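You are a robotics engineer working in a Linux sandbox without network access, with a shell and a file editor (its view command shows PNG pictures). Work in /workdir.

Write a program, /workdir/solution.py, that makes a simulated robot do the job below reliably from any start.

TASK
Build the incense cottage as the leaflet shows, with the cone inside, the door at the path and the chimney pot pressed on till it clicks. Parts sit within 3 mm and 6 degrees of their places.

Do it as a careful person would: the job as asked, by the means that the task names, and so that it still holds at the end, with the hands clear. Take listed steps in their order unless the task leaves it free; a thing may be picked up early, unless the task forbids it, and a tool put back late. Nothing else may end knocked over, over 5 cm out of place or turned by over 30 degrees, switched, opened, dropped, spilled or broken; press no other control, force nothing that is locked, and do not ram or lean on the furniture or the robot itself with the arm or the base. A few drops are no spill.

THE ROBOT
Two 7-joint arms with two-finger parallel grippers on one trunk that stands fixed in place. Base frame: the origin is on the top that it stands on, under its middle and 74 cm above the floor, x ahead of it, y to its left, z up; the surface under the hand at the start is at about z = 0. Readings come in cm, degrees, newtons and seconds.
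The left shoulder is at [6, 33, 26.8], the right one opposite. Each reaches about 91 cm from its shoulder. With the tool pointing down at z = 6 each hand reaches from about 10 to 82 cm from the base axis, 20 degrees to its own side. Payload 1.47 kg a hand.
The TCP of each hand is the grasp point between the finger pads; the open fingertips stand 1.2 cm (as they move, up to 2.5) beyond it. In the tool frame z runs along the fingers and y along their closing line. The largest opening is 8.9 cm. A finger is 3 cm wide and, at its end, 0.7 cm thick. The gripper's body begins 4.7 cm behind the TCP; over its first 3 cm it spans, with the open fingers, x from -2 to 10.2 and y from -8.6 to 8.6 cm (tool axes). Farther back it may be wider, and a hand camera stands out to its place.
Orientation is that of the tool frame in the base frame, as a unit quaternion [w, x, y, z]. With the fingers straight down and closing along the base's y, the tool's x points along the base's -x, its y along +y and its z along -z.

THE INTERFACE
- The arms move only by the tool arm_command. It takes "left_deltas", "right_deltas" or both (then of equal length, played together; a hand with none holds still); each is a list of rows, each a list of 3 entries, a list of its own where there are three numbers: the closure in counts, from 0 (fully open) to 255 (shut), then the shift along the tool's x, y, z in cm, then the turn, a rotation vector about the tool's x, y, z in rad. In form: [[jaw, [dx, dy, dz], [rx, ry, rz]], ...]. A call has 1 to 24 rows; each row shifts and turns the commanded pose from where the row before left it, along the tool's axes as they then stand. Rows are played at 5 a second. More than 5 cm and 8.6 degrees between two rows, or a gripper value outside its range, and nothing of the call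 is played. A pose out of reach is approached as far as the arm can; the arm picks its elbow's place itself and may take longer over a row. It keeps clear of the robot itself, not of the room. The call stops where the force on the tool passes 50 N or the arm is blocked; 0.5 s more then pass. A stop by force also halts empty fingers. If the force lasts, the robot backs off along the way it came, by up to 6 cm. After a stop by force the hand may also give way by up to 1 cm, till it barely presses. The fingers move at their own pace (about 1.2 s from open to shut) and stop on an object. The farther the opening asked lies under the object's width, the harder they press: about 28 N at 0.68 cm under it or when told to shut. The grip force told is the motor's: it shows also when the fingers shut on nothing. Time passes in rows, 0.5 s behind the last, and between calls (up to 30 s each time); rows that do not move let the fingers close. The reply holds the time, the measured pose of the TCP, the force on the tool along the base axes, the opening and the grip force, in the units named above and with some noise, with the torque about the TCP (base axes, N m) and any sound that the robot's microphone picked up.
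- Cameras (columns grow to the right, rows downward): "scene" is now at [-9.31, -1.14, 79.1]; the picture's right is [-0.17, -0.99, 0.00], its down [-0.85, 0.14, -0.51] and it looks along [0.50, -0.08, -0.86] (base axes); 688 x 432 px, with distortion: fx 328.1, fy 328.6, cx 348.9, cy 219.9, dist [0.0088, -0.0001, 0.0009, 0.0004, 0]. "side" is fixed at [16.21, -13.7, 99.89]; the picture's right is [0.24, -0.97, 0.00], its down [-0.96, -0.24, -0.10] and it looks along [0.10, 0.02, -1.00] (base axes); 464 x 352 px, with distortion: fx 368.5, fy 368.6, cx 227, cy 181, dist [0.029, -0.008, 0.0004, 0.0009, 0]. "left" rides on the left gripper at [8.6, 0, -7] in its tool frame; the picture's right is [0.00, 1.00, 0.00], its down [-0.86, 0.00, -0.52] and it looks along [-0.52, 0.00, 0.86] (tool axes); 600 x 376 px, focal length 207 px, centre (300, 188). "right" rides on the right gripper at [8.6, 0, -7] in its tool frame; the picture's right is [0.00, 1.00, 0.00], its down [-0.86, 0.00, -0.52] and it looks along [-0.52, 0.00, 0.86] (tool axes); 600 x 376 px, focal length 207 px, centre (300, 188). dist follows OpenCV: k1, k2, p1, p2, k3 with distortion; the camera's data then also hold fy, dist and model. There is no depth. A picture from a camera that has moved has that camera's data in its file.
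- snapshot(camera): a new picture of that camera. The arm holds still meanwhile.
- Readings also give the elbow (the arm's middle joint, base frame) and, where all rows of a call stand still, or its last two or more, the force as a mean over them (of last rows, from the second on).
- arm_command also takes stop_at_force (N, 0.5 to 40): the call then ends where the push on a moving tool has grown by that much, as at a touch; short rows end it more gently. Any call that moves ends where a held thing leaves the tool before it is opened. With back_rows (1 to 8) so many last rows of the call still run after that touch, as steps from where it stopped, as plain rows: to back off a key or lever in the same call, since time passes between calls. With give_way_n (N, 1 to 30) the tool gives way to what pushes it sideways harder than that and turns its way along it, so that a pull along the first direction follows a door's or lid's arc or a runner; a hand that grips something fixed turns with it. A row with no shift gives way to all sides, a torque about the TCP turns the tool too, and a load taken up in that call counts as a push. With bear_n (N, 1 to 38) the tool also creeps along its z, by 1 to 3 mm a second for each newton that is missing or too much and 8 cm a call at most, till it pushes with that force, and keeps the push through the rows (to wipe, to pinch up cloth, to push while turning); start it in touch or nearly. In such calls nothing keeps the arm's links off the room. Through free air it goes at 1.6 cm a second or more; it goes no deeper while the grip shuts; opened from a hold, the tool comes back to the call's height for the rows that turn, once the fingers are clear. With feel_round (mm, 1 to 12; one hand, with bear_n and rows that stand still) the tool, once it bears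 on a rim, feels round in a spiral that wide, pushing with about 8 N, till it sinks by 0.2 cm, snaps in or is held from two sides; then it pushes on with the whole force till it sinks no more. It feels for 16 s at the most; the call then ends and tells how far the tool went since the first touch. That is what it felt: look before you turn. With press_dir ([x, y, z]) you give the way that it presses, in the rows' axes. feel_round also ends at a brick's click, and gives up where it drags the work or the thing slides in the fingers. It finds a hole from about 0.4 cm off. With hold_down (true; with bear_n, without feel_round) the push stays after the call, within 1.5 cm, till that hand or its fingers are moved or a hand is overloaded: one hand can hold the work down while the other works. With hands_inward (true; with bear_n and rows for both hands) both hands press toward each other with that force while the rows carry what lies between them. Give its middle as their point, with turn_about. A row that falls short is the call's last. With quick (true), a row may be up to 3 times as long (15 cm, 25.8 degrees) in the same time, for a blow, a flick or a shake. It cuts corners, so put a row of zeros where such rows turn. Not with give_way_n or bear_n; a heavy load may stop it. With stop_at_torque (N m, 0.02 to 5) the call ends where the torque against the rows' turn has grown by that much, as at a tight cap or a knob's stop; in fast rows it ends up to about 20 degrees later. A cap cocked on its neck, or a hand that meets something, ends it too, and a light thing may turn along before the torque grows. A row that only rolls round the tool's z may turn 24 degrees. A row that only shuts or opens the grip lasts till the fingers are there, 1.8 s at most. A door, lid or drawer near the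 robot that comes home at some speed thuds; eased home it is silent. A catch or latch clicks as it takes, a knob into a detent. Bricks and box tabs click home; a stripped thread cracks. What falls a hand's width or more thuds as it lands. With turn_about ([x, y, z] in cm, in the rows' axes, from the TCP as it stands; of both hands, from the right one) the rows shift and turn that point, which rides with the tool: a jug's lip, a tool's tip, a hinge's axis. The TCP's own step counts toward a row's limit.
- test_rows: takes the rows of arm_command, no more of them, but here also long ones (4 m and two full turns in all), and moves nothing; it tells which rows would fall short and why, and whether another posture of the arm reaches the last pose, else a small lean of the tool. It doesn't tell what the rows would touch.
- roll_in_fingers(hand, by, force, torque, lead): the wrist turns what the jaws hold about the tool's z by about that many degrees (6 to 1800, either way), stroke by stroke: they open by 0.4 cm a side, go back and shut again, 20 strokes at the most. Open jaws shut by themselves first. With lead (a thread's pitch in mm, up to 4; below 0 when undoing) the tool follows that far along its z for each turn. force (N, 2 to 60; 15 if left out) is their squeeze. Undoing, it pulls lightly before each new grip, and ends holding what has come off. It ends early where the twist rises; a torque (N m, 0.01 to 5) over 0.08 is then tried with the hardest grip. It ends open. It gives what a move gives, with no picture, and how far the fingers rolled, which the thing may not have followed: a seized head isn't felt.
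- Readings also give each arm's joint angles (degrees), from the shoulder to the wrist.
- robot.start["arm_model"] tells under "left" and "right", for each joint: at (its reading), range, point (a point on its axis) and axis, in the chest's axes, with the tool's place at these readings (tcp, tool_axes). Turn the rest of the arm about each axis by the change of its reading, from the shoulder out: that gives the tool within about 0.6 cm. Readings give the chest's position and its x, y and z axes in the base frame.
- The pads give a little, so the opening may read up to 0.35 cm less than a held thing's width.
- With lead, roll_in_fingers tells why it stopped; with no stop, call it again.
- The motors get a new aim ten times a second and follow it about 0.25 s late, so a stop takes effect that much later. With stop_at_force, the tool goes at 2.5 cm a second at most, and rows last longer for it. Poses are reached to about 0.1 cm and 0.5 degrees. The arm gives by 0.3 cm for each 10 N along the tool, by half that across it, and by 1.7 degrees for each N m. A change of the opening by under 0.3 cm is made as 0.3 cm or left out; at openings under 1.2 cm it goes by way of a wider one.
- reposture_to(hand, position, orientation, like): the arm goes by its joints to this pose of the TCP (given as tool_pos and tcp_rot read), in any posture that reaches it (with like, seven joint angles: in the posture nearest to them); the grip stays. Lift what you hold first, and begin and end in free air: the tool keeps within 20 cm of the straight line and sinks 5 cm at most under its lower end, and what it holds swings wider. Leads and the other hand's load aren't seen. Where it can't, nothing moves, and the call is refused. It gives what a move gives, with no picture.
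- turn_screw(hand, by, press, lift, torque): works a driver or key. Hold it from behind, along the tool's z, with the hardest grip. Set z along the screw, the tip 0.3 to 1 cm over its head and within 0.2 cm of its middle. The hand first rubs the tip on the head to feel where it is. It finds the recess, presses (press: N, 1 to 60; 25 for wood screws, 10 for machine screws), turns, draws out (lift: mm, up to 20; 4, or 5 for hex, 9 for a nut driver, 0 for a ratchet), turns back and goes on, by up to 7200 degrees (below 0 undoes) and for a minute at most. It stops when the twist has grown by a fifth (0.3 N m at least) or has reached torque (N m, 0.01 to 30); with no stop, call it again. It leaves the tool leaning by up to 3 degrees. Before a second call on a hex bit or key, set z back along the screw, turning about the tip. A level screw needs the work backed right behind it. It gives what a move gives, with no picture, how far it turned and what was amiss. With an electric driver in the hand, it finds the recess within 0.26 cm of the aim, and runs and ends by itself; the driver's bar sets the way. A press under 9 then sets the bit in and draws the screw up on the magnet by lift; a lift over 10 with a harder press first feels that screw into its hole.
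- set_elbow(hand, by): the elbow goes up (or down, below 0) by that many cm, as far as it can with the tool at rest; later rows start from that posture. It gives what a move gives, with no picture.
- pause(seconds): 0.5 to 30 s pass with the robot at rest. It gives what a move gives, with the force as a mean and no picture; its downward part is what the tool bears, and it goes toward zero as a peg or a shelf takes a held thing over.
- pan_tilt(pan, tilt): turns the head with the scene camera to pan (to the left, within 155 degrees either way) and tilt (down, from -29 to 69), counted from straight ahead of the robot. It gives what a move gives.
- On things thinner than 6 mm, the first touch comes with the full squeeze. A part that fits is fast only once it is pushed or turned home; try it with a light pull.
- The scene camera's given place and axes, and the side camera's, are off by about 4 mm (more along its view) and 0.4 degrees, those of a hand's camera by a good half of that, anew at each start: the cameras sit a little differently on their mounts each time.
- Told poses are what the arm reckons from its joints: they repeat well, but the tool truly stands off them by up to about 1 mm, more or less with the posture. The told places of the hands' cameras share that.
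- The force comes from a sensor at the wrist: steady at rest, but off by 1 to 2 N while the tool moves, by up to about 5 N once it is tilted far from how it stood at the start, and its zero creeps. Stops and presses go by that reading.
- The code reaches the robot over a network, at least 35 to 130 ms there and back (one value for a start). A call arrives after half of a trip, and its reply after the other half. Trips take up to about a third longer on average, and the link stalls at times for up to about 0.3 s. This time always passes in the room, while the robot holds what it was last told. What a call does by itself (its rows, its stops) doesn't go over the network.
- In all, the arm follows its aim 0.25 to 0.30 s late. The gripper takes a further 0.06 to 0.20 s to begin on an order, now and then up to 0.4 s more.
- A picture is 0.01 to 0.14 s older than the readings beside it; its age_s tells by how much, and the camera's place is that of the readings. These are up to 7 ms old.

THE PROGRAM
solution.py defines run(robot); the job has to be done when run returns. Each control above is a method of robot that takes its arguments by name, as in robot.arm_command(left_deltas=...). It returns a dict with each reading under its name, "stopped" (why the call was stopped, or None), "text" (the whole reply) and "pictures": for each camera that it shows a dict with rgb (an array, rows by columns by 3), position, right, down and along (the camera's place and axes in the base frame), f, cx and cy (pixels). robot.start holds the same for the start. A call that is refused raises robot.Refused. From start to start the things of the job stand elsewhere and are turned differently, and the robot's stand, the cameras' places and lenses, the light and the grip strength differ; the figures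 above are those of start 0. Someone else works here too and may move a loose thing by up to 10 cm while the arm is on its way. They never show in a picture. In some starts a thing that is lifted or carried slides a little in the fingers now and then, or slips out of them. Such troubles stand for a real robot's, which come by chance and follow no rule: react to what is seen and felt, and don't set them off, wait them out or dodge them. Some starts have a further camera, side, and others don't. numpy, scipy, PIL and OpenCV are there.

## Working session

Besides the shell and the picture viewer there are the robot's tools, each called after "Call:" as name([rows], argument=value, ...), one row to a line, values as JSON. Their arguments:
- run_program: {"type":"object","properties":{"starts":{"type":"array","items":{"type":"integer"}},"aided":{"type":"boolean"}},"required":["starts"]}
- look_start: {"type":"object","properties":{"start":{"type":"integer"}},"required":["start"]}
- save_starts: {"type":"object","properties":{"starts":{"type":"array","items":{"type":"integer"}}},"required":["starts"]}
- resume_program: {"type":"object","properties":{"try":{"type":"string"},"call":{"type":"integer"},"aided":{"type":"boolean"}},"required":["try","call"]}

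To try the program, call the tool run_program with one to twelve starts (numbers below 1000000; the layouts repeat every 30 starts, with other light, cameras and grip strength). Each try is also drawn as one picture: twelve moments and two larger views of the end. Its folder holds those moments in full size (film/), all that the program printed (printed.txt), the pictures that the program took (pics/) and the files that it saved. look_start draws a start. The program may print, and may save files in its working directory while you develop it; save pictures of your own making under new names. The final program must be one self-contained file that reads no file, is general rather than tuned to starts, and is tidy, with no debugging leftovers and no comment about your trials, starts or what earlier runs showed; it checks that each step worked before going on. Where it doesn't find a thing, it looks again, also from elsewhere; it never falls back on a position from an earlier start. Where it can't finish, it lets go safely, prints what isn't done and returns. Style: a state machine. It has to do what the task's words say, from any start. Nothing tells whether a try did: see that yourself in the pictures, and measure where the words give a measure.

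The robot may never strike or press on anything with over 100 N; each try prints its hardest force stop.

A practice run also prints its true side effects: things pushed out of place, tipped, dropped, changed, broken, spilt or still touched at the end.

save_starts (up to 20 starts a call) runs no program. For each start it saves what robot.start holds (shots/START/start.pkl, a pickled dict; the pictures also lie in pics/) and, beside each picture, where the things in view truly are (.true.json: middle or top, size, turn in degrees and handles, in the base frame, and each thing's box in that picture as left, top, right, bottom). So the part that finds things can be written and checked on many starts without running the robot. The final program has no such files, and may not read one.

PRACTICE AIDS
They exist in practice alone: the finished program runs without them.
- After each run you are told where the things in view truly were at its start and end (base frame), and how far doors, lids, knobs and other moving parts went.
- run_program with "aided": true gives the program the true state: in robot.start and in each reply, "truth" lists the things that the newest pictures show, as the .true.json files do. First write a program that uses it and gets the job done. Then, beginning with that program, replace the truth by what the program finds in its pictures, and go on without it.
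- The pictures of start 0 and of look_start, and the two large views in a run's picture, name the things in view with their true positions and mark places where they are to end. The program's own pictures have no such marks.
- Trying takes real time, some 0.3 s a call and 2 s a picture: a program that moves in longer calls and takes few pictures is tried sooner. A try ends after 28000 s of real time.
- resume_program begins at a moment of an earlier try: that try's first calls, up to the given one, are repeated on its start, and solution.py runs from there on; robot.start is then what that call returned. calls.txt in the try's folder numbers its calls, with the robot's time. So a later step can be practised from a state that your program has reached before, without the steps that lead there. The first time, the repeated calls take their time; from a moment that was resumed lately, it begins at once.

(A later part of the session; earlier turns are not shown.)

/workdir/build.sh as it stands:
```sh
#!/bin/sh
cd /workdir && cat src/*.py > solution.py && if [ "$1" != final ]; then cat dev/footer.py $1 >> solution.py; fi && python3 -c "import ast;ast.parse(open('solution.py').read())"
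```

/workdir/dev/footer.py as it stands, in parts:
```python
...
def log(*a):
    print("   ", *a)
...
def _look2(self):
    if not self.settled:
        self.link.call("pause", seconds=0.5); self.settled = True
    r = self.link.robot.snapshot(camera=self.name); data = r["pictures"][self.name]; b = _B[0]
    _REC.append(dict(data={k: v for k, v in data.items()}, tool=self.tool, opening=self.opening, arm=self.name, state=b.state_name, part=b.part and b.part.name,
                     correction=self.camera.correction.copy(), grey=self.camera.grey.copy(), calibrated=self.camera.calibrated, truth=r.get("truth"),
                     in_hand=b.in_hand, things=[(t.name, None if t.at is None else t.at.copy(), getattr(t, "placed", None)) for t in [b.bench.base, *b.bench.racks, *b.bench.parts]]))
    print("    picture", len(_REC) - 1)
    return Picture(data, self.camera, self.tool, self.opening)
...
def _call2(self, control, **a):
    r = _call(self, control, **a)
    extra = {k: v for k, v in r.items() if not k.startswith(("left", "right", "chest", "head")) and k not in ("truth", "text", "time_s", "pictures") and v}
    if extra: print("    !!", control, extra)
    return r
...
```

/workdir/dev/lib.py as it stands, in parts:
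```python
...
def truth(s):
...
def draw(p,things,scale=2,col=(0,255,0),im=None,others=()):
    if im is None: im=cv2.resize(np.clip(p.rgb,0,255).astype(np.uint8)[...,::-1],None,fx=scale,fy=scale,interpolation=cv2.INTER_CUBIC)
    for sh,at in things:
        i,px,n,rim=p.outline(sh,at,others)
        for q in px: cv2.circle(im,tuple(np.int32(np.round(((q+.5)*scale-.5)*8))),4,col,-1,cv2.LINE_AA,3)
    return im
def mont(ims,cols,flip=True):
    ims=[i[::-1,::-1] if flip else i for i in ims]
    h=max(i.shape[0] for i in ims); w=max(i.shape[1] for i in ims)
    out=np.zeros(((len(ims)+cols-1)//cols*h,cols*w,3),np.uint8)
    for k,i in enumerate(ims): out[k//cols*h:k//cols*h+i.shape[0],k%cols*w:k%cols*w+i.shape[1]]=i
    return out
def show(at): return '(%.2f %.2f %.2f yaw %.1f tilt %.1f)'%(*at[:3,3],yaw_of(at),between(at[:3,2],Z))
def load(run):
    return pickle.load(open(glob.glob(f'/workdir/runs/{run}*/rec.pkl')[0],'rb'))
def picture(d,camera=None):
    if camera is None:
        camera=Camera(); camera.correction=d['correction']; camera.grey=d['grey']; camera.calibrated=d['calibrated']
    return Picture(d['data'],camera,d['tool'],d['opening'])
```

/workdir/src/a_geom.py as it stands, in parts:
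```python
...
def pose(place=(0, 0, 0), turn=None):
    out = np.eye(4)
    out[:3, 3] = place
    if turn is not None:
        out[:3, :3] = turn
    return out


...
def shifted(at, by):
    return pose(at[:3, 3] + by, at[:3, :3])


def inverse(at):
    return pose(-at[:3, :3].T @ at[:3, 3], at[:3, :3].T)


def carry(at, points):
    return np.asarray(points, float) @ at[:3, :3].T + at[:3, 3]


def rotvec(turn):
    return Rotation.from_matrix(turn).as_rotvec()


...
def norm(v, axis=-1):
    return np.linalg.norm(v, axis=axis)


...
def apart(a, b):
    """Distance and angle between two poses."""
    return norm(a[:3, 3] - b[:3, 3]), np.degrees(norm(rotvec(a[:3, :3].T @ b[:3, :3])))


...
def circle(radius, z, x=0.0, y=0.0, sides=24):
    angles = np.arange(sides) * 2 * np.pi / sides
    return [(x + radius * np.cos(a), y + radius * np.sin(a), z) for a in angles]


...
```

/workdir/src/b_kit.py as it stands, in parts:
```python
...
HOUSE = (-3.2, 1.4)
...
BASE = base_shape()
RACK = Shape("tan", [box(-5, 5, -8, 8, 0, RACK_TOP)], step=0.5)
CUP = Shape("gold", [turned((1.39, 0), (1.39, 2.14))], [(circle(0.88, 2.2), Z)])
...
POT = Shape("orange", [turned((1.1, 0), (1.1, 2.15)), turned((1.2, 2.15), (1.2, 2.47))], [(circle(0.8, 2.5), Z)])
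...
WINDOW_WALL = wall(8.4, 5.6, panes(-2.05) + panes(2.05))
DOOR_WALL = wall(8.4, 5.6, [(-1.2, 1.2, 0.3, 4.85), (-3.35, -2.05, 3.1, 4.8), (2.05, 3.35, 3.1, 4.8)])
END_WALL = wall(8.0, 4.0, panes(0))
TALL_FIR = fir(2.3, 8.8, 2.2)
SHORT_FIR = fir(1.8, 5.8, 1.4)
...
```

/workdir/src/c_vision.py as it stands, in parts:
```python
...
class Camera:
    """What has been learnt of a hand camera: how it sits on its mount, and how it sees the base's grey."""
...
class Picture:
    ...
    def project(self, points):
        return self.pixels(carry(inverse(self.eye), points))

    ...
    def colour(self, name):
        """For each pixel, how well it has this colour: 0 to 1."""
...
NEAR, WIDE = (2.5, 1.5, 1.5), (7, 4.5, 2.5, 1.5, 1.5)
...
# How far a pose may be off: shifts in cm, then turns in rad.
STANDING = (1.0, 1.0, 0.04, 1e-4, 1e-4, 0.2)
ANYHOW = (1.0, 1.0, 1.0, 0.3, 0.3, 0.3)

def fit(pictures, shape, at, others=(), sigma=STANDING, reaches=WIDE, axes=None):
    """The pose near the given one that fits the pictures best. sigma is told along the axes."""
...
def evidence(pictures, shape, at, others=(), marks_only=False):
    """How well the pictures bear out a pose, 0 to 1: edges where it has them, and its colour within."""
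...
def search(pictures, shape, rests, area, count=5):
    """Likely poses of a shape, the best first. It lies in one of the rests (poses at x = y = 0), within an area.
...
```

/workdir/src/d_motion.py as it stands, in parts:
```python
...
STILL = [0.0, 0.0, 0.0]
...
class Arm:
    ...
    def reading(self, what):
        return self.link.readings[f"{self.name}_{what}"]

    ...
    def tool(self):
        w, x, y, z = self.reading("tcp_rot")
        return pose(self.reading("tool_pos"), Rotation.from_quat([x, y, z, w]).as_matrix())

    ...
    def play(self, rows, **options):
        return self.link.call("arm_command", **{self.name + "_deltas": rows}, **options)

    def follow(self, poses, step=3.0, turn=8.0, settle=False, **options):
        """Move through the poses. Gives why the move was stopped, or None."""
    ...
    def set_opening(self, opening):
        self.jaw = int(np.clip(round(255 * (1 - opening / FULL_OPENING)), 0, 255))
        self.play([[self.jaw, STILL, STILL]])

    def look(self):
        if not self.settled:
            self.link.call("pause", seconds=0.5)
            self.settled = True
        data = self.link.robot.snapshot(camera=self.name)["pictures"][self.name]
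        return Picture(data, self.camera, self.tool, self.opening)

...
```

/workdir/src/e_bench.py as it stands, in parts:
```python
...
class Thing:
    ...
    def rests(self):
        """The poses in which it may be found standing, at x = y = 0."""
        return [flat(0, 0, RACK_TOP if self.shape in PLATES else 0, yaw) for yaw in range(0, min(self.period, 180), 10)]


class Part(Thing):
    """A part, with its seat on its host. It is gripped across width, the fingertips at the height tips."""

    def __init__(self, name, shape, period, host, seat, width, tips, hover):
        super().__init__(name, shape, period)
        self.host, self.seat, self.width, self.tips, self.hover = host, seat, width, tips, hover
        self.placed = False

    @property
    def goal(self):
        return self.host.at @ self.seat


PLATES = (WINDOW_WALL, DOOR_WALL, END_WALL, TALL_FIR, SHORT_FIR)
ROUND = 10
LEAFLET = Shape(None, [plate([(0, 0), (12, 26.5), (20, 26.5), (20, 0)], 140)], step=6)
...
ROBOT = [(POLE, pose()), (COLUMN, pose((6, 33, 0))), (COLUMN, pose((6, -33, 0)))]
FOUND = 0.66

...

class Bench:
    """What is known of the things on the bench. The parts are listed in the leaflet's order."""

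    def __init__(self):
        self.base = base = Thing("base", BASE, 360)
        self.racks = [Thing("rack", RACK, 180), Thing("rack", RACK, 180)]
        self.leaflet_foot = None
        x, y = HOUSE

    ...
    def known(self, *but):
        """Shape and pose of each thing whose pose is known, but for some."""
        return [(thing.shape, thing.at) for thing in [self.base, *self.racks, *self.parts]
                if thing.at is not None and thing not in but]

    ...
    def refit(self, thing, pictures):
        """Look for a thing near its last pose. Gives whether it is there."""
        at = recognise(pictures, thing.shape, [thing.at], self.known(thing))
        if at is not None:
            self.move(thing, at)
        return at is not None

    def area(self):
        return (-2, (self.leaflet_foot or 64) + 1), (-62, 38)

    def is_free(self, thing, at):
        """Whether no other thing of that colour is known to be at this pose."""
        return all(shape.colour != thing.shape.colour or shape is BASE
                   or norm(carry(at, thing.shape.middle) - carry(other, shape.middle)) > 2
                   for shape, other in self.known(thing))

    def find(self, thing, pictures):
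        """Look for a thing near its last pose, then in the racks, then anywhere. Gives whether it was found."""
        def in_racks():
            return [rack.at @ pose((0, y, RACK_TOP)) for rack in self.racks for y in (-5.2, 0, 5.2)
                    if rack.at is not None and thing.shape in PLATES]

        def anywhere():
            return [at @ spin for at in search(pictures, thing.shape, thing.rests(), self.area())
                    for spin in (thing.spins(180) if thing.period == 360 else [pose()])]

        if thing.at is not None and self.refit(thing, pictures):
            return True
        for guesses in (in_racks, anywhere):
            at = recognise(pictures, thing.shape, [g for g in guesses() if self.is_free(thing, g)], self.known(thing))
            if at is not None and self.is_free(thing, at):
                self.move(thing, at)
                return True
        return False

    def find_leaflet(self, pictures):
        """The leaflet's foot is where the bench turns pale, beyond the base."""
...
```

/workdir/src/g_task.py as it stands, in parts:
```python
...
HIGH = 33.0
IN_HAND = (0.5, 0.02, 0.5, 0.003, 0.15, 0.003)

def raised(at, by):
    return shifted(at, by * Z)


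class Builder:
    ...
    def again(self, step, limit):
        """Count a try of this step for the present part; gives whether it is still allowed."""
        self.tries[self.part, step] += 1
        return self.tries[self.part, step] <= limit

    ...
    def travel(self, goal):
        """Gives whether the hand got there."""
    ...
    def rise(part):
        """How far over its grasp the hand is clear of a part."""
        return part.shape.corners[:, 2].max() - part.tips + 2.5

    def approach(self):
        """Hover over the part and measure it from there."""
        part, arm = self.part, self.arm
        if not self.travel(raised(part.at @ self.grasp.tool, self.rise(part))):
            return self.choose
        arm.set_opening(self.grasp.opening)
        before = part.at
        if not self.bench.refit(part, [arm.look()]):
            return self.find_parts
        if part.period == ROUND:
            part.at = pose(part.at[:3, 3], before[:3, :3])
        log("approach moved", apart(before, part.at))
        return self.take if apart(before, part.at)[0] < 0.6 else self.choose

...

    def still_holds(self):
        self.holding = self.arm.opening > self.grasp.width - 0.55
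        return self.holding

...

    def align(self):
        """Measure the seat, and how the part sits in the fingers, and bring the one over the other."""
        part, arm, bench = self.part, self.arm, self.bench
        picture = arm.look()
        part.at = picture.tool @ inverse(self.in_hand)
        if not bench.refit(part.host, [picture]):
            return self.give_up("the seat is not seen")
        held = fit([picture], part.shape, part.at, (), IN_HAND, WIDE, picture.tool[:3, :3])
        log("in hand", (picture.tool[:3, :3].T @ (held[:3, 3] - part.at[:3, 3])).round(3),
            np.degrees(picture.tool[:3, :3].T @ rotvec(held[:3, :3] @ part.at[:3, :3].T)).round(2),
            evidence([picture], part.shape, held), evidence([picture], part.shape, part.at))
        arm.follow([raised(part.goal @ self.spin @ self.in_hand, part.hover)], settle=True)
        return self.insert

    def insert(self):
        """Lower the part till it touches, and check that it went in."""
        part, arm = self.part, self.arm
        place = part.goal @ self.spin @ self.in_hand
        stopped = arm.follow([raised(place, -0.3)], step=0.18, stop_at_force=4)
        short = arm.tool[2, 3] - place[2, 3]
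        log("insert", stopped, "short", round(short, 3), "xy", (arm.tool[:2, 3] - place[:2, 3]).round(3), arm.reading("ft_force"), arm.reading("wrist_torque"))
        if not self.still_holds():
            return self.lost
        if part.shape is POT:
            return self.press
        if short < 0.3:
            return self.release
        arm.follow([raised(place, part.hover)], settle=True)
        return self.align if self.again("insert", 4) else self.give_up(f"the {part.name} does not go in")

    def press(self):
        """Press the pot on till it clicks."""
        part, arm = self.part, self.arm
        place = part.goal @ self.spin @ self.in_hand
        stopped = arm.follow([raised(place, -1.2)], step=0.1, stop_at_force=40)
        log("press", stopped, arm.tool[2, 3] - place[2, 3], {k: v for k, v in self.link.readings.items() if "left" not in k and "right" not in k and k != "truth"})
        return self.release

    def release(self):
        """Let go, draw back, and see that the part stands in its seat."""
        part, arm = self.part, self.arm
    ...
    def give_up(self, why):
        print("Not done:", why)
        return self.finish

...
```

View /workdir/view/a.png

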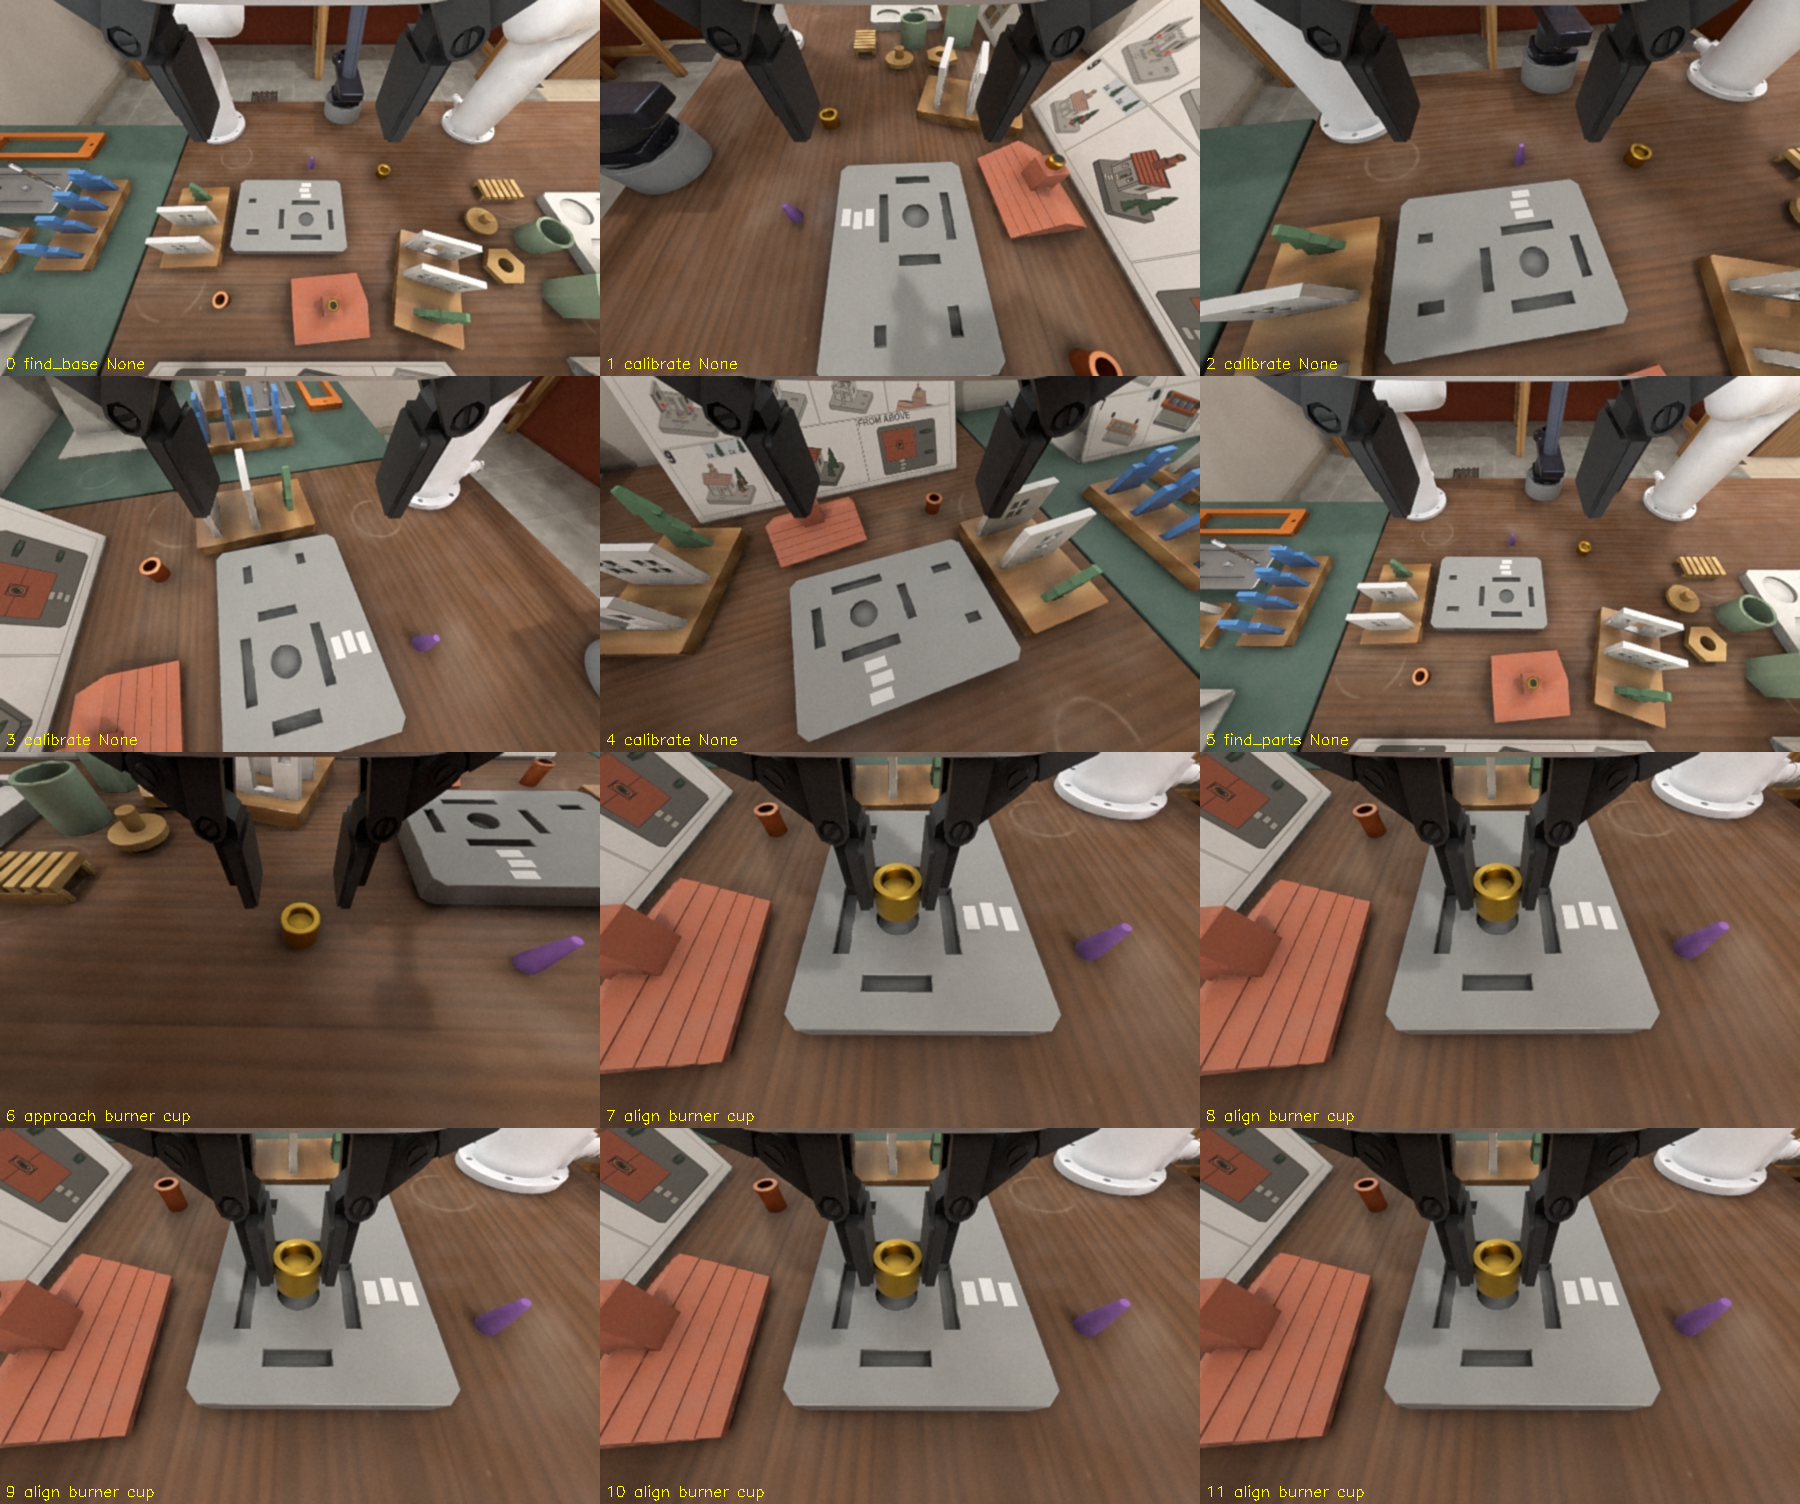

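```bash
cd /workdir && cat > dev/t2.py <<'E'
exec(open('/workdir/dev/lib.py').read())
R=load('011'); ims=[]
def crop(p,pt,things,half=45,sc=7,extra=()):
    im=draw(p,things,sc)
    for pts,col in extra:
        for q in p.project(pts): cv2.circle(im,tuple(np.int32(np.round(((q+.5)*sc-.5)*8))),6,col,-1,cv2.LINE_AA,3)
    c=(p.project(pt)*sc).astype(int); h=half*sc
    return im[max(0,c[1]-h):c[1]+h,max(0,c[0]-h):c[0]+h]
cam=Camera(); d=R[7]; cam.correction=d['correction']; cam.grey=d['grey']; cam.calibrated=True
base=d['things'][0][1]
for i in (1,2,4):
    p=picture(R[i],cam); b=fit([p],BASE,base)
    ims.append(crop(p,carry(b,(*HOUSE,2.4)),[(BASE,b)],extra=[(carry(b,circle(1.46,2.4-.75,*HOUSE)),(0,0,255))]))
p=picture(R[6],cam); c=fit([p],CUP,R[6]['things'][3][1]); print(show(c)); ims.append(crop(p,c[:3,3],[(CUP,c)]))
for i in (7,9):
    p=picture(R[i],cam); c=p.tool@inverse(R[i]['in_hand']); b=fit([p],BASE,base); print(show(b),show(c),show(inverse(b)@c)); ims.append(crop(p,c[:3,3],[(CUP,c),(BASE,b)]))
cv2.imwrite('view/a.png',mont(ims,3))
E
python3 dev/t2.py
```

```text
(21.78 6.89 -0.01 yaw 1.1 tilt 0.0)
(32.17 -13.93 0.08 yaw -90.4 tilt 0.0) (33.59 -10.77 3.73 yaw -90.4 tilt 0.1) (-3.17 1.39 3.64 yaw 0.1 tilt 0.1)
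(32.13 -13.93 0.08 yaw -90.4 tilt 0.0) (33.62 -10.68 3.77 yaw -90.2 tilt 0.5) (-3.26 1.46 3.69 yaw 0.2 tilt 0.5)
```

View /workdir/view/a.png

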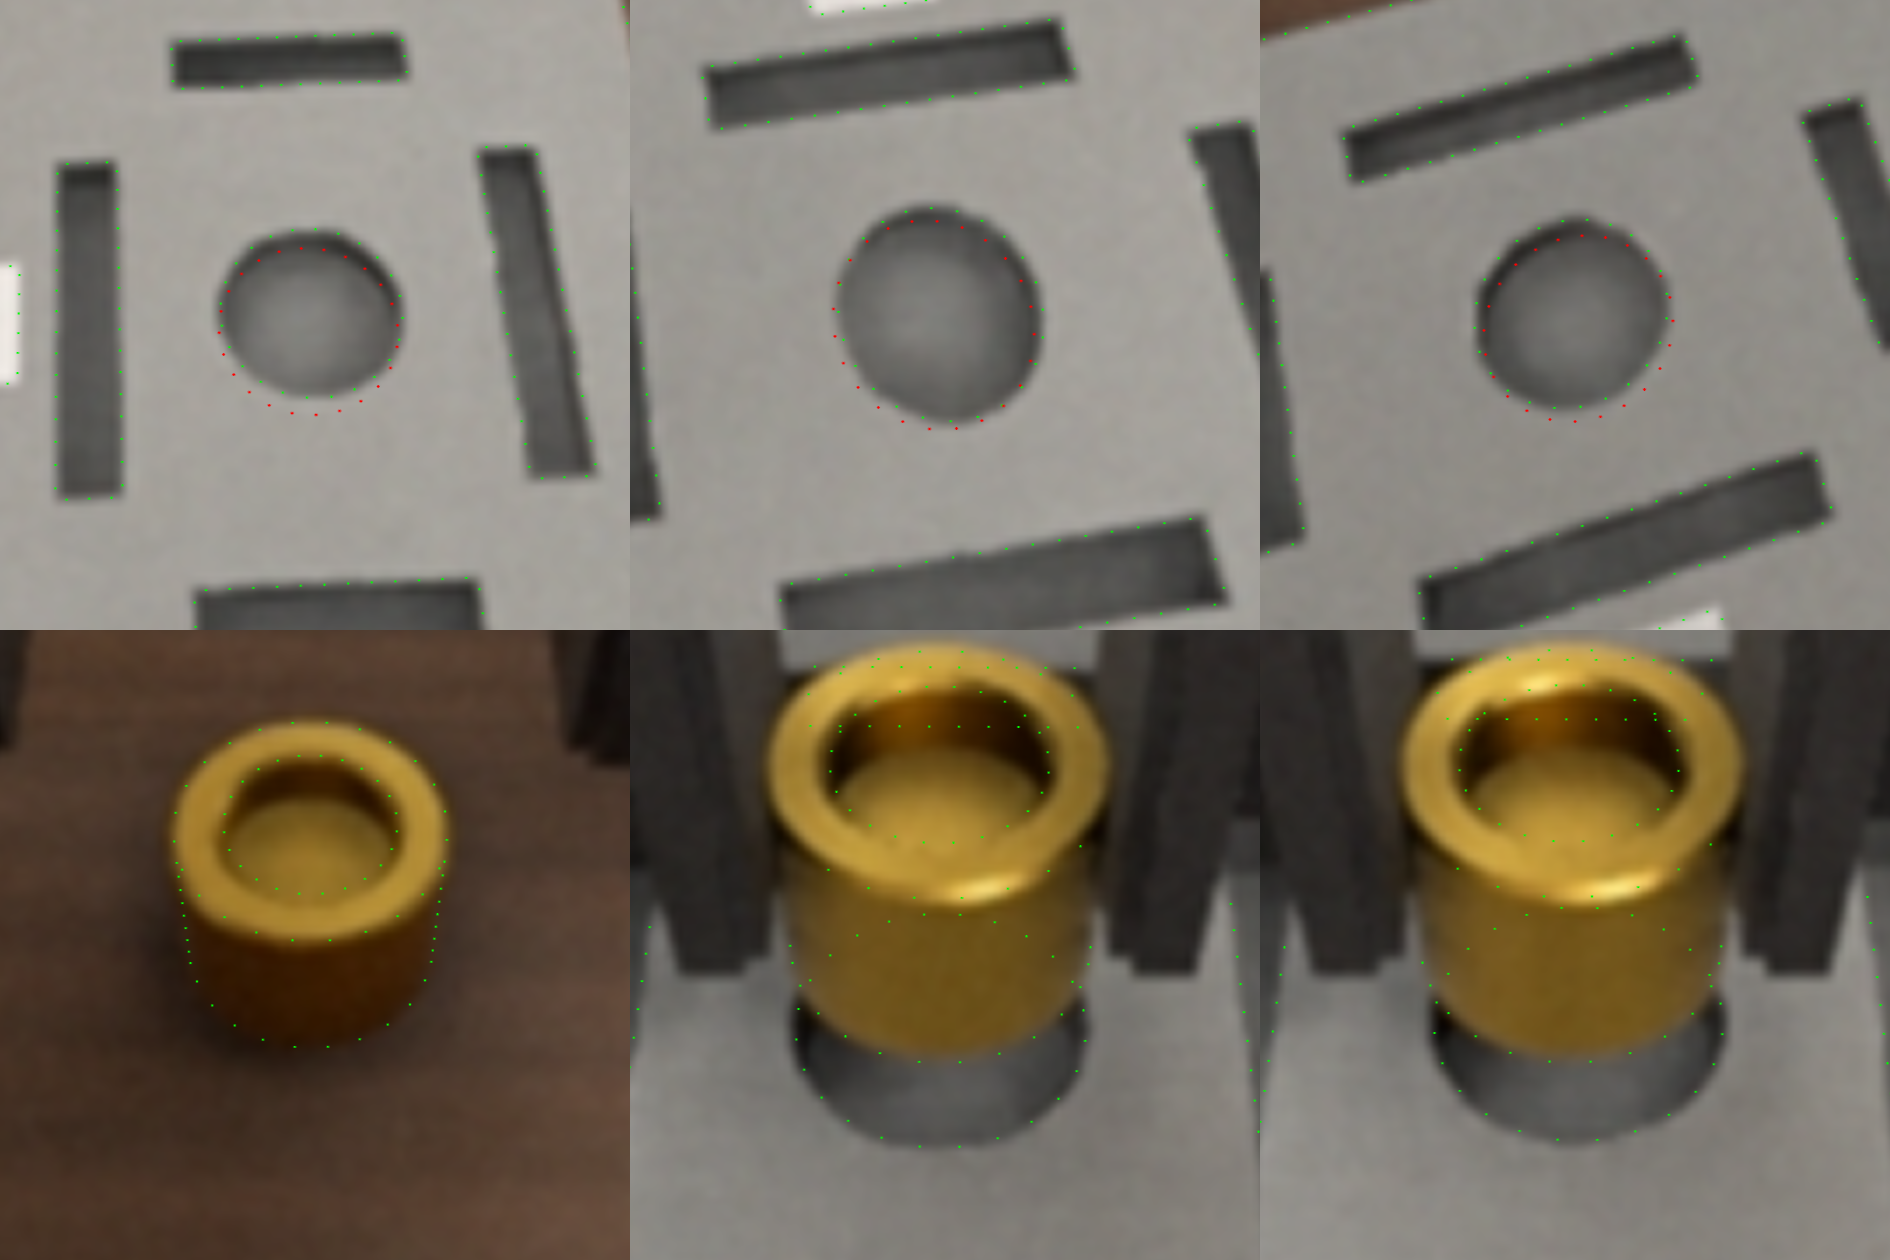

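```bash
cd /workdir && cat > dev/t3.py <<'E'
exec(open('/workdir/dev/lib.py').read())
R=load('011')
for i in range(6,12):
    d=R[i]; print(i,d['tool'][:3,3].round(3),[(t['centre'],t['tilt'],t['foot_top_z']) for t in d['truth'] if 'cup' in t['name']] if d['truth'] else None)
d=R[7]; print({k:v for k,v in d['data'].items() if k!='rgb'}); print(d['in_hand'].round(3)); print(d['tool'].round(4))
for d in R:
    p=picture(d); print(carry(inverse(d['tool']),p.told[:3,3]).round(3), np.degrees(rotvec((inverse(d['tool'])@p.told)[:3,:3]@(inverse(R[0]['tool'])@picture(R[0]).told)[:3,:3].T)).round(2))
E
python3 dev/t3.py
```

```text
6 [21.74  7.06  7.02] [([21.7, 6.9, 1.1], 0, [0.0, 2.2])]
7 [ 33.58 -10.8    7.26] [([33.6, -10.6, 4.9], 0, [3.8, 6.0])]
8 [ 33.55 -10.72   7.33] [([33.6, -10.5, 4.9], 0, [3.8, 6.0])]
9 [ 33.61 -10.74   7.3 ] [([33.6, -10.5, 4.9], 1, [3.8, 6.0])]
10 [ 33.5  -10.77   7.27] [([33.5, -10.6, 4.8], 0, [3.7, 6.0])]
11 [ 33.58 -10.7    7.22] [([33.6, -10.5, 4.8], 0, [3.7, 5.9])]
{'position': array([33.66, -2.3 , 14.21]), 'right': array([ 1.    , -0.0037, -0.0031]), 'down': array([-0.0016, -0.8587,  0.5124]), 'along': array([-0.0045, -0.5124, -0.8587]), 'f': 206.9, 'cx': 300.0, 'cy': 188.0, 'age_s': 0.09}
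[[-1.000e+00 -1.000e-03 -6.000e-03  3.500e-02]
 [-1.000e-03  1.000e+00 -2.000e-03 -3.000e-03]
 [ 6.000e-03 -2.000e-03 -1.000e+00  3.532e+00]
 [ 0.000e+00  0.000e+00  0.000e+00  1.000e+00]]
[[ 5.700e-03  1.000e+00 -1.400e-03  3.358e+01]
 [ 1.000e+00 -5.700e-03  4.200e-03 -1.080e+01]
 [ 4.200e-03 -1.400e-03 -1.000e+00  7.260e+00]
 [ 0.000e+00  0.000e+00  0.000e+00  1.000e+00]]
[ 8.55e+00 -7.00e-03 -6.90e+00] [0. 0. 0.]
[ 8.564  0.04  -6.889] [ 0.04 -0.05 -0.01]
[ 8.554e+00 -6.000e-03 -6.889e+00] [-0.08 -0.06 -0.07]
[ 8.539 -0.014 -6.909] [ 0.02  0.04 -0.02]
[ 8.528  0.01  -6.867] [ 0.02 -0.01 -0.08]
[ 8.556  0.022 -6.897] [ 0.04 -0.01 -0.02]
[ 8.550e+00  8.000e-03 -6.902e+00] [ 0.07  0.11 -0.01]
[ 8.53   0.022 -6.914] [ 0.07  0.06 -0.11]
[ 8.51   0.034 -6.914] [0.04 0.06 0.06]
[ 8.528e+00  6.000e-03 -6.870e+00] [ 0.04 -0.04  0.04]
[ 8.559  0.016 -6.892] [-0.04 -0.04  0.04]
[ 8.519  0.026 -6.882] [ 0.03 -0.09  0.04]
```

```bash
cd /workdir && cat > dev/t4.py <<'E'
exec(open('/workdir/dev/lib.py').read())
import cProfile,pstats
R=load('011')
cam=Camera(); d=R[7]; cam.correction=d['correction']; cam.grey=d['grey']; cam.calibrated=True
P=[picture(R[i],cam) for i in range(5)]
T=truth(0)
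for n,sh,at in T:
    if 'wall' in n:
        o=[(s,a) for m,s,a in T if a is not at]
        for oo in (o,[x for x in o if x[0] in (RACK,BASE)]):
          out=[]
          for s2 in (WINDOW_WALL,DOOR_WALL,END_WALL):
            a=fit(P,s2,at,oo); out.append('%.2f/%.2f'%(evidence(P,s2,a,oo),evidence(P,s2,a,oo,True)))
          print(n,out)
b=Bench(); b.base.at=d['things'][0][1]
b.find_leaflet(P)
for th in b.racks+b.parts:
    t=time.time(); ok=b.find(th,P); print(th.name,ok,'%.1f'%(time.time()-t),ok and evidence(P,th.shape,th.at,b.known(th)))
E
python3 dev/t4.py
```

```text
door wall ['0.84/0.58', '0.93/0.85', '0.82/0.64']
door wall ['0.84/0.58', '0.93/0.85', '0.82/0.64']
two-window wall ['0.93/0.86', '0.81/0.49', '0.79/0.39']
two-window wall ['0.93/0.86', '0.81/0.49', '0.79/0.39']
end wall ['0.63/0.41', '0.70/0.59', '0.90/0.85']
end wall ['0.63/0.41', '0.70/0.59', '0.90/0.85']
end wall ['0.50/0.26', '0.50/0.19', '0.88/0.91']
end wall ['0.50/0.26', '0.50/0.19', '0.88/0.91']
rack False 0.9 False
rack False 0.9 False
burner cup True 0.2 0.9629629629629629
incense cone True 0.1 1.0
two-window wall True 10.5 0.8778625954198473
outer end wall True 11.3 0.865040650406504
inner end wall True 11.4 0.7963800904977375
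door wall False 10.4 False
roof True 0.7 0.7681347150259067
chimney pot True 0.3 0.8413284132841329
short fir True 1.1 0.851508120649652
tall fir False 0.6 False
```

```bash
cd /workdir && cat > dev/t5.py <<'E'
exec(open('/workdir/dev/lib.py').read())
R=load('011')
cam=Camera(); d=R[7]; cam.correction=d['correction']; cam.grey=d['grey']; cam.calibrated=True
P=[picture(R[i],cam) for i in range(5)]
T=truth(0); b=Bench(); b.base.at=d['things'][0][1]; b.find_leaflet(P)
for th in (b.racks[0],b.parts[-1]):
  for at in search(P,th.shape,th.rests(),b.area()):
    a=fit(P,th.shape,at,b.known()); print(show(at),show(a),evidence(P,th.shape,a,b.known()))
for n,sh,at in T:
    o=[(s,a) for m,s,a in T if a is not at]
    a=fit(P,sh,at,o); print(n,show(inverse(at)@a),'%.2f %.2f'%(evidence(P,sh,a,o),evidence(P,sh,a,b.known() if sh is not BASE else [])))
ims=[]
cols={'pale':(200,200,200),'tan':(60,140,200),'gold':(0,255,255),'purple':(255,0,200),'green':(0,200,0),'red':(100,100,255),'orange':(0,0,255)}
for p in P:
    im=np.zeros(p.rgb.shape); 
    for c,v in cols.items():
        m=p.colour(c)[...,None]; im=im*(1-m*.8)+m*.8*np.array(v)
    im[p.covered>0]=(80,40,0); ims.append(im.astype(np.uint8))
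p=P[0]; im=draw(p,[(s,a) for _,s,a in T if s is RACK],1); ims.append(im)
cv2.imwrite('view/a.png',mont(ims,3))
E
python3 dev/t5.py
```

```text
(35.19 -52.44 0.00 yaw 100.0 tilt 0.0) (34.87 -53.67 -0.00 yaw 98.0 tilt 0.0) 0.34723156125006016
(34.13 -31.19 0.00 yaw 90.0 tilt 0.0) (34.23 -31.51 0.05 yaw 91.8 tilt 0.0) 0.624227945227176
(30.94 -52.44 0.00 yaw 80.0 tilt 0.0) (31.19 -53.42 0.01 yaw 79.7 tilt 0.0) 0.27303275514821534
(44.75 10.25 0.00 yaw 70.0 tilt 0.0) (44.62 9.66 -0.00 yaw 72.5 tilt 0.0) 0.6194648898481236
(47.94 8.13 0.00 yaw 70.0 tilt 0.0) (47.66 8.72 -0.03 yaw 72.8 tilt 0.0) 0.41200384130707013
(49.76 8.13 2.00 yaw 70.0 tilt 0.0) (49.57 8.08 2.01 yaw 73.7 tilt 0.0) 0.6598639455782312
(49.76 8.13 2.00 yaw 130.0 tilt 0.0) (49.80 7.90 2.01 yaw 110.1 tilt 0.0) 0.32837331801855646
(49.76 8.13 2.00 yaw 20.0 tilt 0.0) (49.67 8.07 2.00 yaw 22.2 tilt 0.0) 0.390584186036536
(29.17 -31.39 2.00 yaw 70.0 tilt 0.0) (29.34 -31.00 1.99 yaw 71.5 tilt 0.0) 0.26380384639668386
(49.76 8.13 2.00 yaw 170.0 tilt 0.0) (49.61 7.84 2.01 yaw 160.0 tilt 0.0) 0.23678790381614198
cottage base (0.02 -0.05 0.08 yaw -0.5 tilt 0.0) 1.00 1.00
door wall (-0.11 0.04 0.05 yaw 0.9 tilt 0.0) 0.93 0.86
two-window wall (0.01 0.05 0.08 yaw 0.6 tilt 0.0) 0.93 0.88
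end wall (0.01 -0.05 0.08 yaw -0.2 tilt 0.0) 0.90 0.87
end wall (0.02 -0.06 0.07 yaw -0.2 tilt 0.0) 0.88 0.79
tall fir (0.00 0.08 0.02 yaw 1.8 tilt 0.0) 0.69 0.68
short fir (0.06 -0.06 0.05 yaw -0.8 tilt 0.0) 0.88 0.84
burner cup (0.09 -0.09 -0.00 yaw -1.0 tilt 0.0) 0.95 0.95
incense cone (0.01 -0.04 0.03 yaw -3.5 tilt 0.0) 1.00 1.00
cottage roof (0.07 -0.04 0.11 yaw -0.3 tilt 0.0) 0.77 0.77
chimney pot (-0.03 0.14 0.04 yaw -1.4 tilt 0.0) 0.86 0.86
rack (0.04 0.04 -0.01 yaw 0.5 tilt 0.0) 0.68 0.64
rack (0.09 -0.07 0.05 yaw -0.2 tilt 0.0) 0.70 0.60
```

View /workdir/view/a.png

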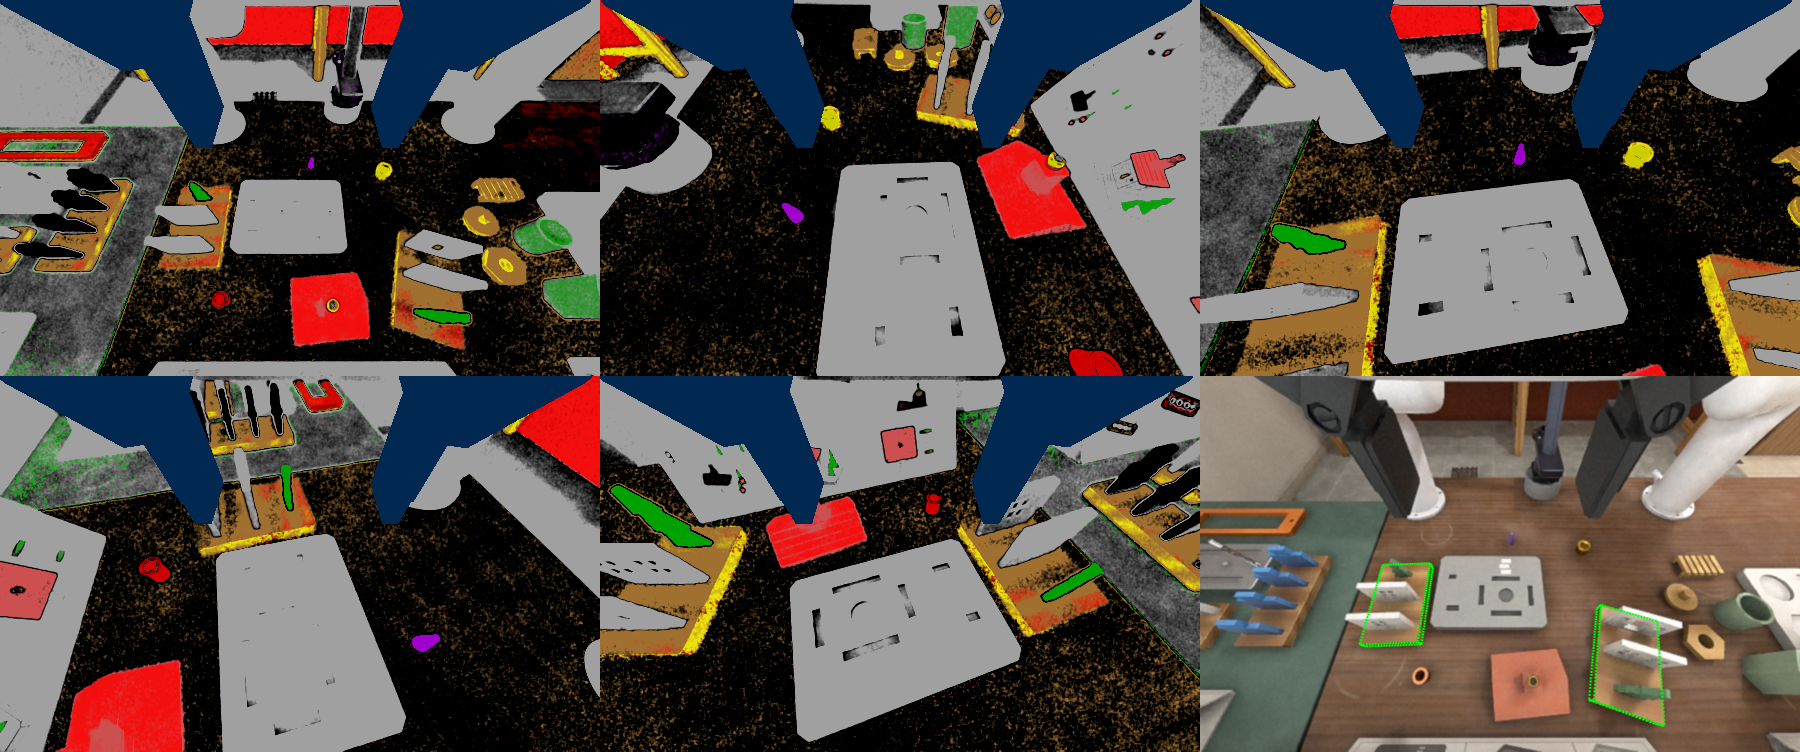

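```bash
cd /workdir && python3 - <<'E'
p='/workdir/src/c_vision.py'; s=open(p).read()
s=s.replace('''STANDING = (1.0, 1.0, 0.04, 1e-4, 1e-4, 0.2)
''','''STANDING = (1.0, 1.0, 0.004, 1e-4, 1e-4, 0.2)
UPRIGHT = (1.0, 1.0, 0.1, 1e-4, 1e-4, 0.2)
''')
open(p,'w').write(s)
p='/workdir/src/e_bench.py'; s=open(p).read()
a=s.index('FOUND = 0.66'); b=s.index('class Bench')
s=s[:a]+'''FOUND = 0.52


def recognise(pictures, shape, guesses, others, rivals=()):
    """The best pose that a fit from one of the guesses gives; None if none is borne out, or a rival shape fits better.

    Heights are measured only where the pictures can tell them: of a wide thing, or from several places.
    """
    def judge(candidate, guess):
        at = fit(pictures, candidate, guess, others, UPRIGHT if candidate is BASE or len(pictures) > 1 else STANDING)
        return evidence(pictures, candidate, at, others), at

    for score, at in sorted((judge(shape, guess) for guess in guesses), key=lambda entry: -entry[0]):
        log("recognise", shape.colour, round(score, 2))
        if score > FOUND and all(judge(rival, at)[0] < score for rival in rivals if rival is not shape):
            return at
    return None


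'''+s[b:]
s=s.replace('''PLATES = (WINDOW_WALL, DOOR_WALL, END_WALL, TALL_FIR, SHORT_FIR)
''','''WALLS = (WINDOW_WALL, DOOR_WALL, END_WALL)
PLATES = (*WALLS, TALL_FIR, SHORT_FIR)
''')
s=s.replace('''            at = recognise(pictures, thing.shape, [g for g in guesses() if self.is_free(thing, g)], self.known(thing))
''','''            at = recognise(pictures, thing.shape, [g for g in guesses() if self.is_free(thing, g)], self.known(thing),
                           WALLS if thing.shape in WALLS else ())
''')
s=s.replace('''            return [at @ spin for at in search(pictures, thing.shape, thing.rests(), self.area())
''','''            rests = [shifted(rest, self.level * Z) for rest in thing.rests()]
            return [at @ spin for at in search(pictures, thing.shape, rests, self.area())
''')
s=s.replace('''    def area(self):''','''    @property
    def level(self):
        """The height of the bench's top."""
        return 0.0 if self.base.at is None else self.base.at[2, 3]

    def area(self):''')
open(p,'w').write(s)

p='/workdir/src/g_task.py'; s=open(p).read()
a=s.index('    def approach(self):'); b=s.index('    def still_holds')
s=s[:a]+'''    def measure(self, pictures):
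        """Fit the part anew. Gives how far it is from where it was thought, or None if it is not there."""
        part, before = self.part, self.part.at
        if not self.bench.refit(part, pictures):
            return None
        if part.period == ROUND:
            part.at = pose(part.at[:3, 3], before[:3, :3])
        log("measured", (part.at[:3, 3] - before[:3, 3]).round(3), round(apart(before, part.at)[1], 2))
        return apart(before, part.at)[0]

    def approach(self):
        """Hover over the part and measure it from there."""
        part, arm = self.part, self.arm
        if not self.travel(raised(part.at @ self.grasp.tool, max(7, self.rise(part)))):
            return self.choose
        arm.set_opening(self.grasp.opening)
        self.pictures = [arm.look()]
        moved = self.measure(self.pictures)
        return self.find_parts if moved is None else self.take if moved < 0.6 else self.choose

    def take(self):
        """Go down round the part, measure it once more, grip it and lift it."""
        part, arm = self.part, self.arm
        pick = part.at @ self.grasp.tool
        over = raised(pick, self.rise(part))
        arm.follow([raised(pick, arm.aim[2, 3] - pick[2, 3]), raised(over, -1.5)], step=1.5)
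        stopped = arm.follow([pick], step=0.4, settle=True, stop_at_force=6)
        moved = None if stopped else self.measure(self.pictures + [arm.look()])
        self.pictures = []
        if moved is not None and moved < 0.5:
            pick = part.at @ self.grasp.tool
            if apart(pick, arm.tool)[0] > 0.12:
                arm.follow([pick], settle=True)
            self.in_hand = inverse(part.at) @ arm.tool
            arm.set_opening(0)
            log("gripped", arm.opening, arm.reading("ft_force"), (inverse(self.in_hand) @ self.grasp.tool)[:3, 3].round(3))
            if -0.45 < arm.opening - self.grasp.width < 0.25:
                self.holding = True
                arm.follow([raised(pick, 1.5)], step=0.5)
                return self.carry
            arm.set_opening(self.grasp.opening)
        log("take failed", stopped, moved)
        arm.follow([over])
        return self.find_parts

'''+s[b:]
a=s.index('    def align(self):'); b=s.index('    def press(self)')
s=s[:a]+'''    def align(self):
        """Measure the seat, and how the part sits in the fingers, and bring the one over the other."""
        part, arm, bench = self.part, self.arm, self.bench
        picture = arm.look()
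        part.at = picture.tool @ inverse(self.in_hand)
        for host in dict.fromkeys((bench.base, part.host)):
            before = host.at
            seen = bench.refit(host, [picture])
            log("host", host.name, seen, (host.at[:3, 3] - before[:3, 3]).round(3), round(apart(host.at, before)[1], 2))
        if not seen:
            return self.give_up("the seat is not seen")
        for sigma in (IN_HAND, FIRM):
            held = fit([picture], part.shape, part.at, (), sigma, WIDE, picture.tool[:3, :3])
            log("in hand", (picture.tool[:3, :3].T @ (held[:3, 3] - part.at[:3, 3])).round(3),
                np.degrees(picture.tool[:3, :3].T @ rotvec(held[:3, :3] @ part.at[:3, :3].T)).round(2),
                round(evidence([picture], part.shape, held), 2), round(evidence([picture], part.shape, part.at), 2))
        self.in_hand = inverse(held) @ picture.tool
        arm.follow([raised(part.goal @ self.spin @ self.in_hand, part.hover)], settle=True)
        return self.insert

    def insert(self):
        """Lower the part till it touches, and check that it went in."""
        part, arm = self.part, self.arm
        place = part.goal @ self.spin @ self.in_hand
        stopped = arm.follow([raised(place, -0.4)], step=0.18, stop_at_force=4)
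        short = arm.tool[2, 3] - place[2, 3]
        log("insert", bool(stopped), "short", round(short, 3), "xy", (arm.tool[:2, 3] - place[:2, 3]).round(3), arm.reading("ft_force"), arm.reading("wrist_torque"))
        if not self.still_holds():
            return self.lost
        if part.shape is POT:
            return self.press
        if 0.3 < short < 1.2:
            r = arm.play([[arm.jaw, STILL, STILL]] * 3, bear_n=8, feel_round=3, press_dir=(arm.tool[:3, :3].T @ -Z).tolist())
            arm.aim = arm.tool
            short = arm.tool[2, 3] - place[2, 3]
            log("felt", r["text"], "short", round(short, 3), "xy", (place[:3, :3].T @ (arm.tool[:3, 3] - place[:3, 3])).round(3))
        if short < 0.3:
            return self.release
        arm.follow([raised(place, part.hover)], settle=True)
        return self.align if self.again("insert", 2) else self.give_up(f"the {part.name} does not go in")

'''+s[b:]
s=s.replace("IN_HAND = (0.5, 0.02, 0.5, 0.003, 0.15, 0.003)","IN_HAND = (0.5, 0.1, 0.5, 0.003, 0.15, 0.01)\nFIRM = (0.003, 0.1, 0.003, 0.001, 0.001, 0.01)")
open(p,'w').write(s)
p='/workdir/dev/footer.py'; s=open(p).read()
s=s.replace('''    if extra: print("    !!", control, extra)''','''    extra = {k: (v[:75] if isinstance(v, str) else v) for k, v in extra.items() if not k.startswith("stopped in")}
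    if extra and "as much as" not in str(extra): print("    !!", control, extra)''')
s=s.replace('''    print("    picture", len(_REC) - 1)''','''    key = b.part and {"outer end wall": "end wall", "inner end wall": "end wall", "roof": "cottage roof"}.get(b.part.name, b.part.name)
    tr = [t for t in (r.get("truth") or []) if t["name"] == key]
    tr.sort(key=lambda t: norm(np.array(t["centre"]) - self.tool[:3, 3]))
    print("    picture", len(_REC) - 1, *[(t["centre"], t["yaw"], t["tilt"], "in tool", carry(inverse(self.tool), t["centre"]).round(2).tolist()) for t in tr[:1]])''')
open(p,'w').write(s)
E
./build.sh
```

```text
(no output)
```

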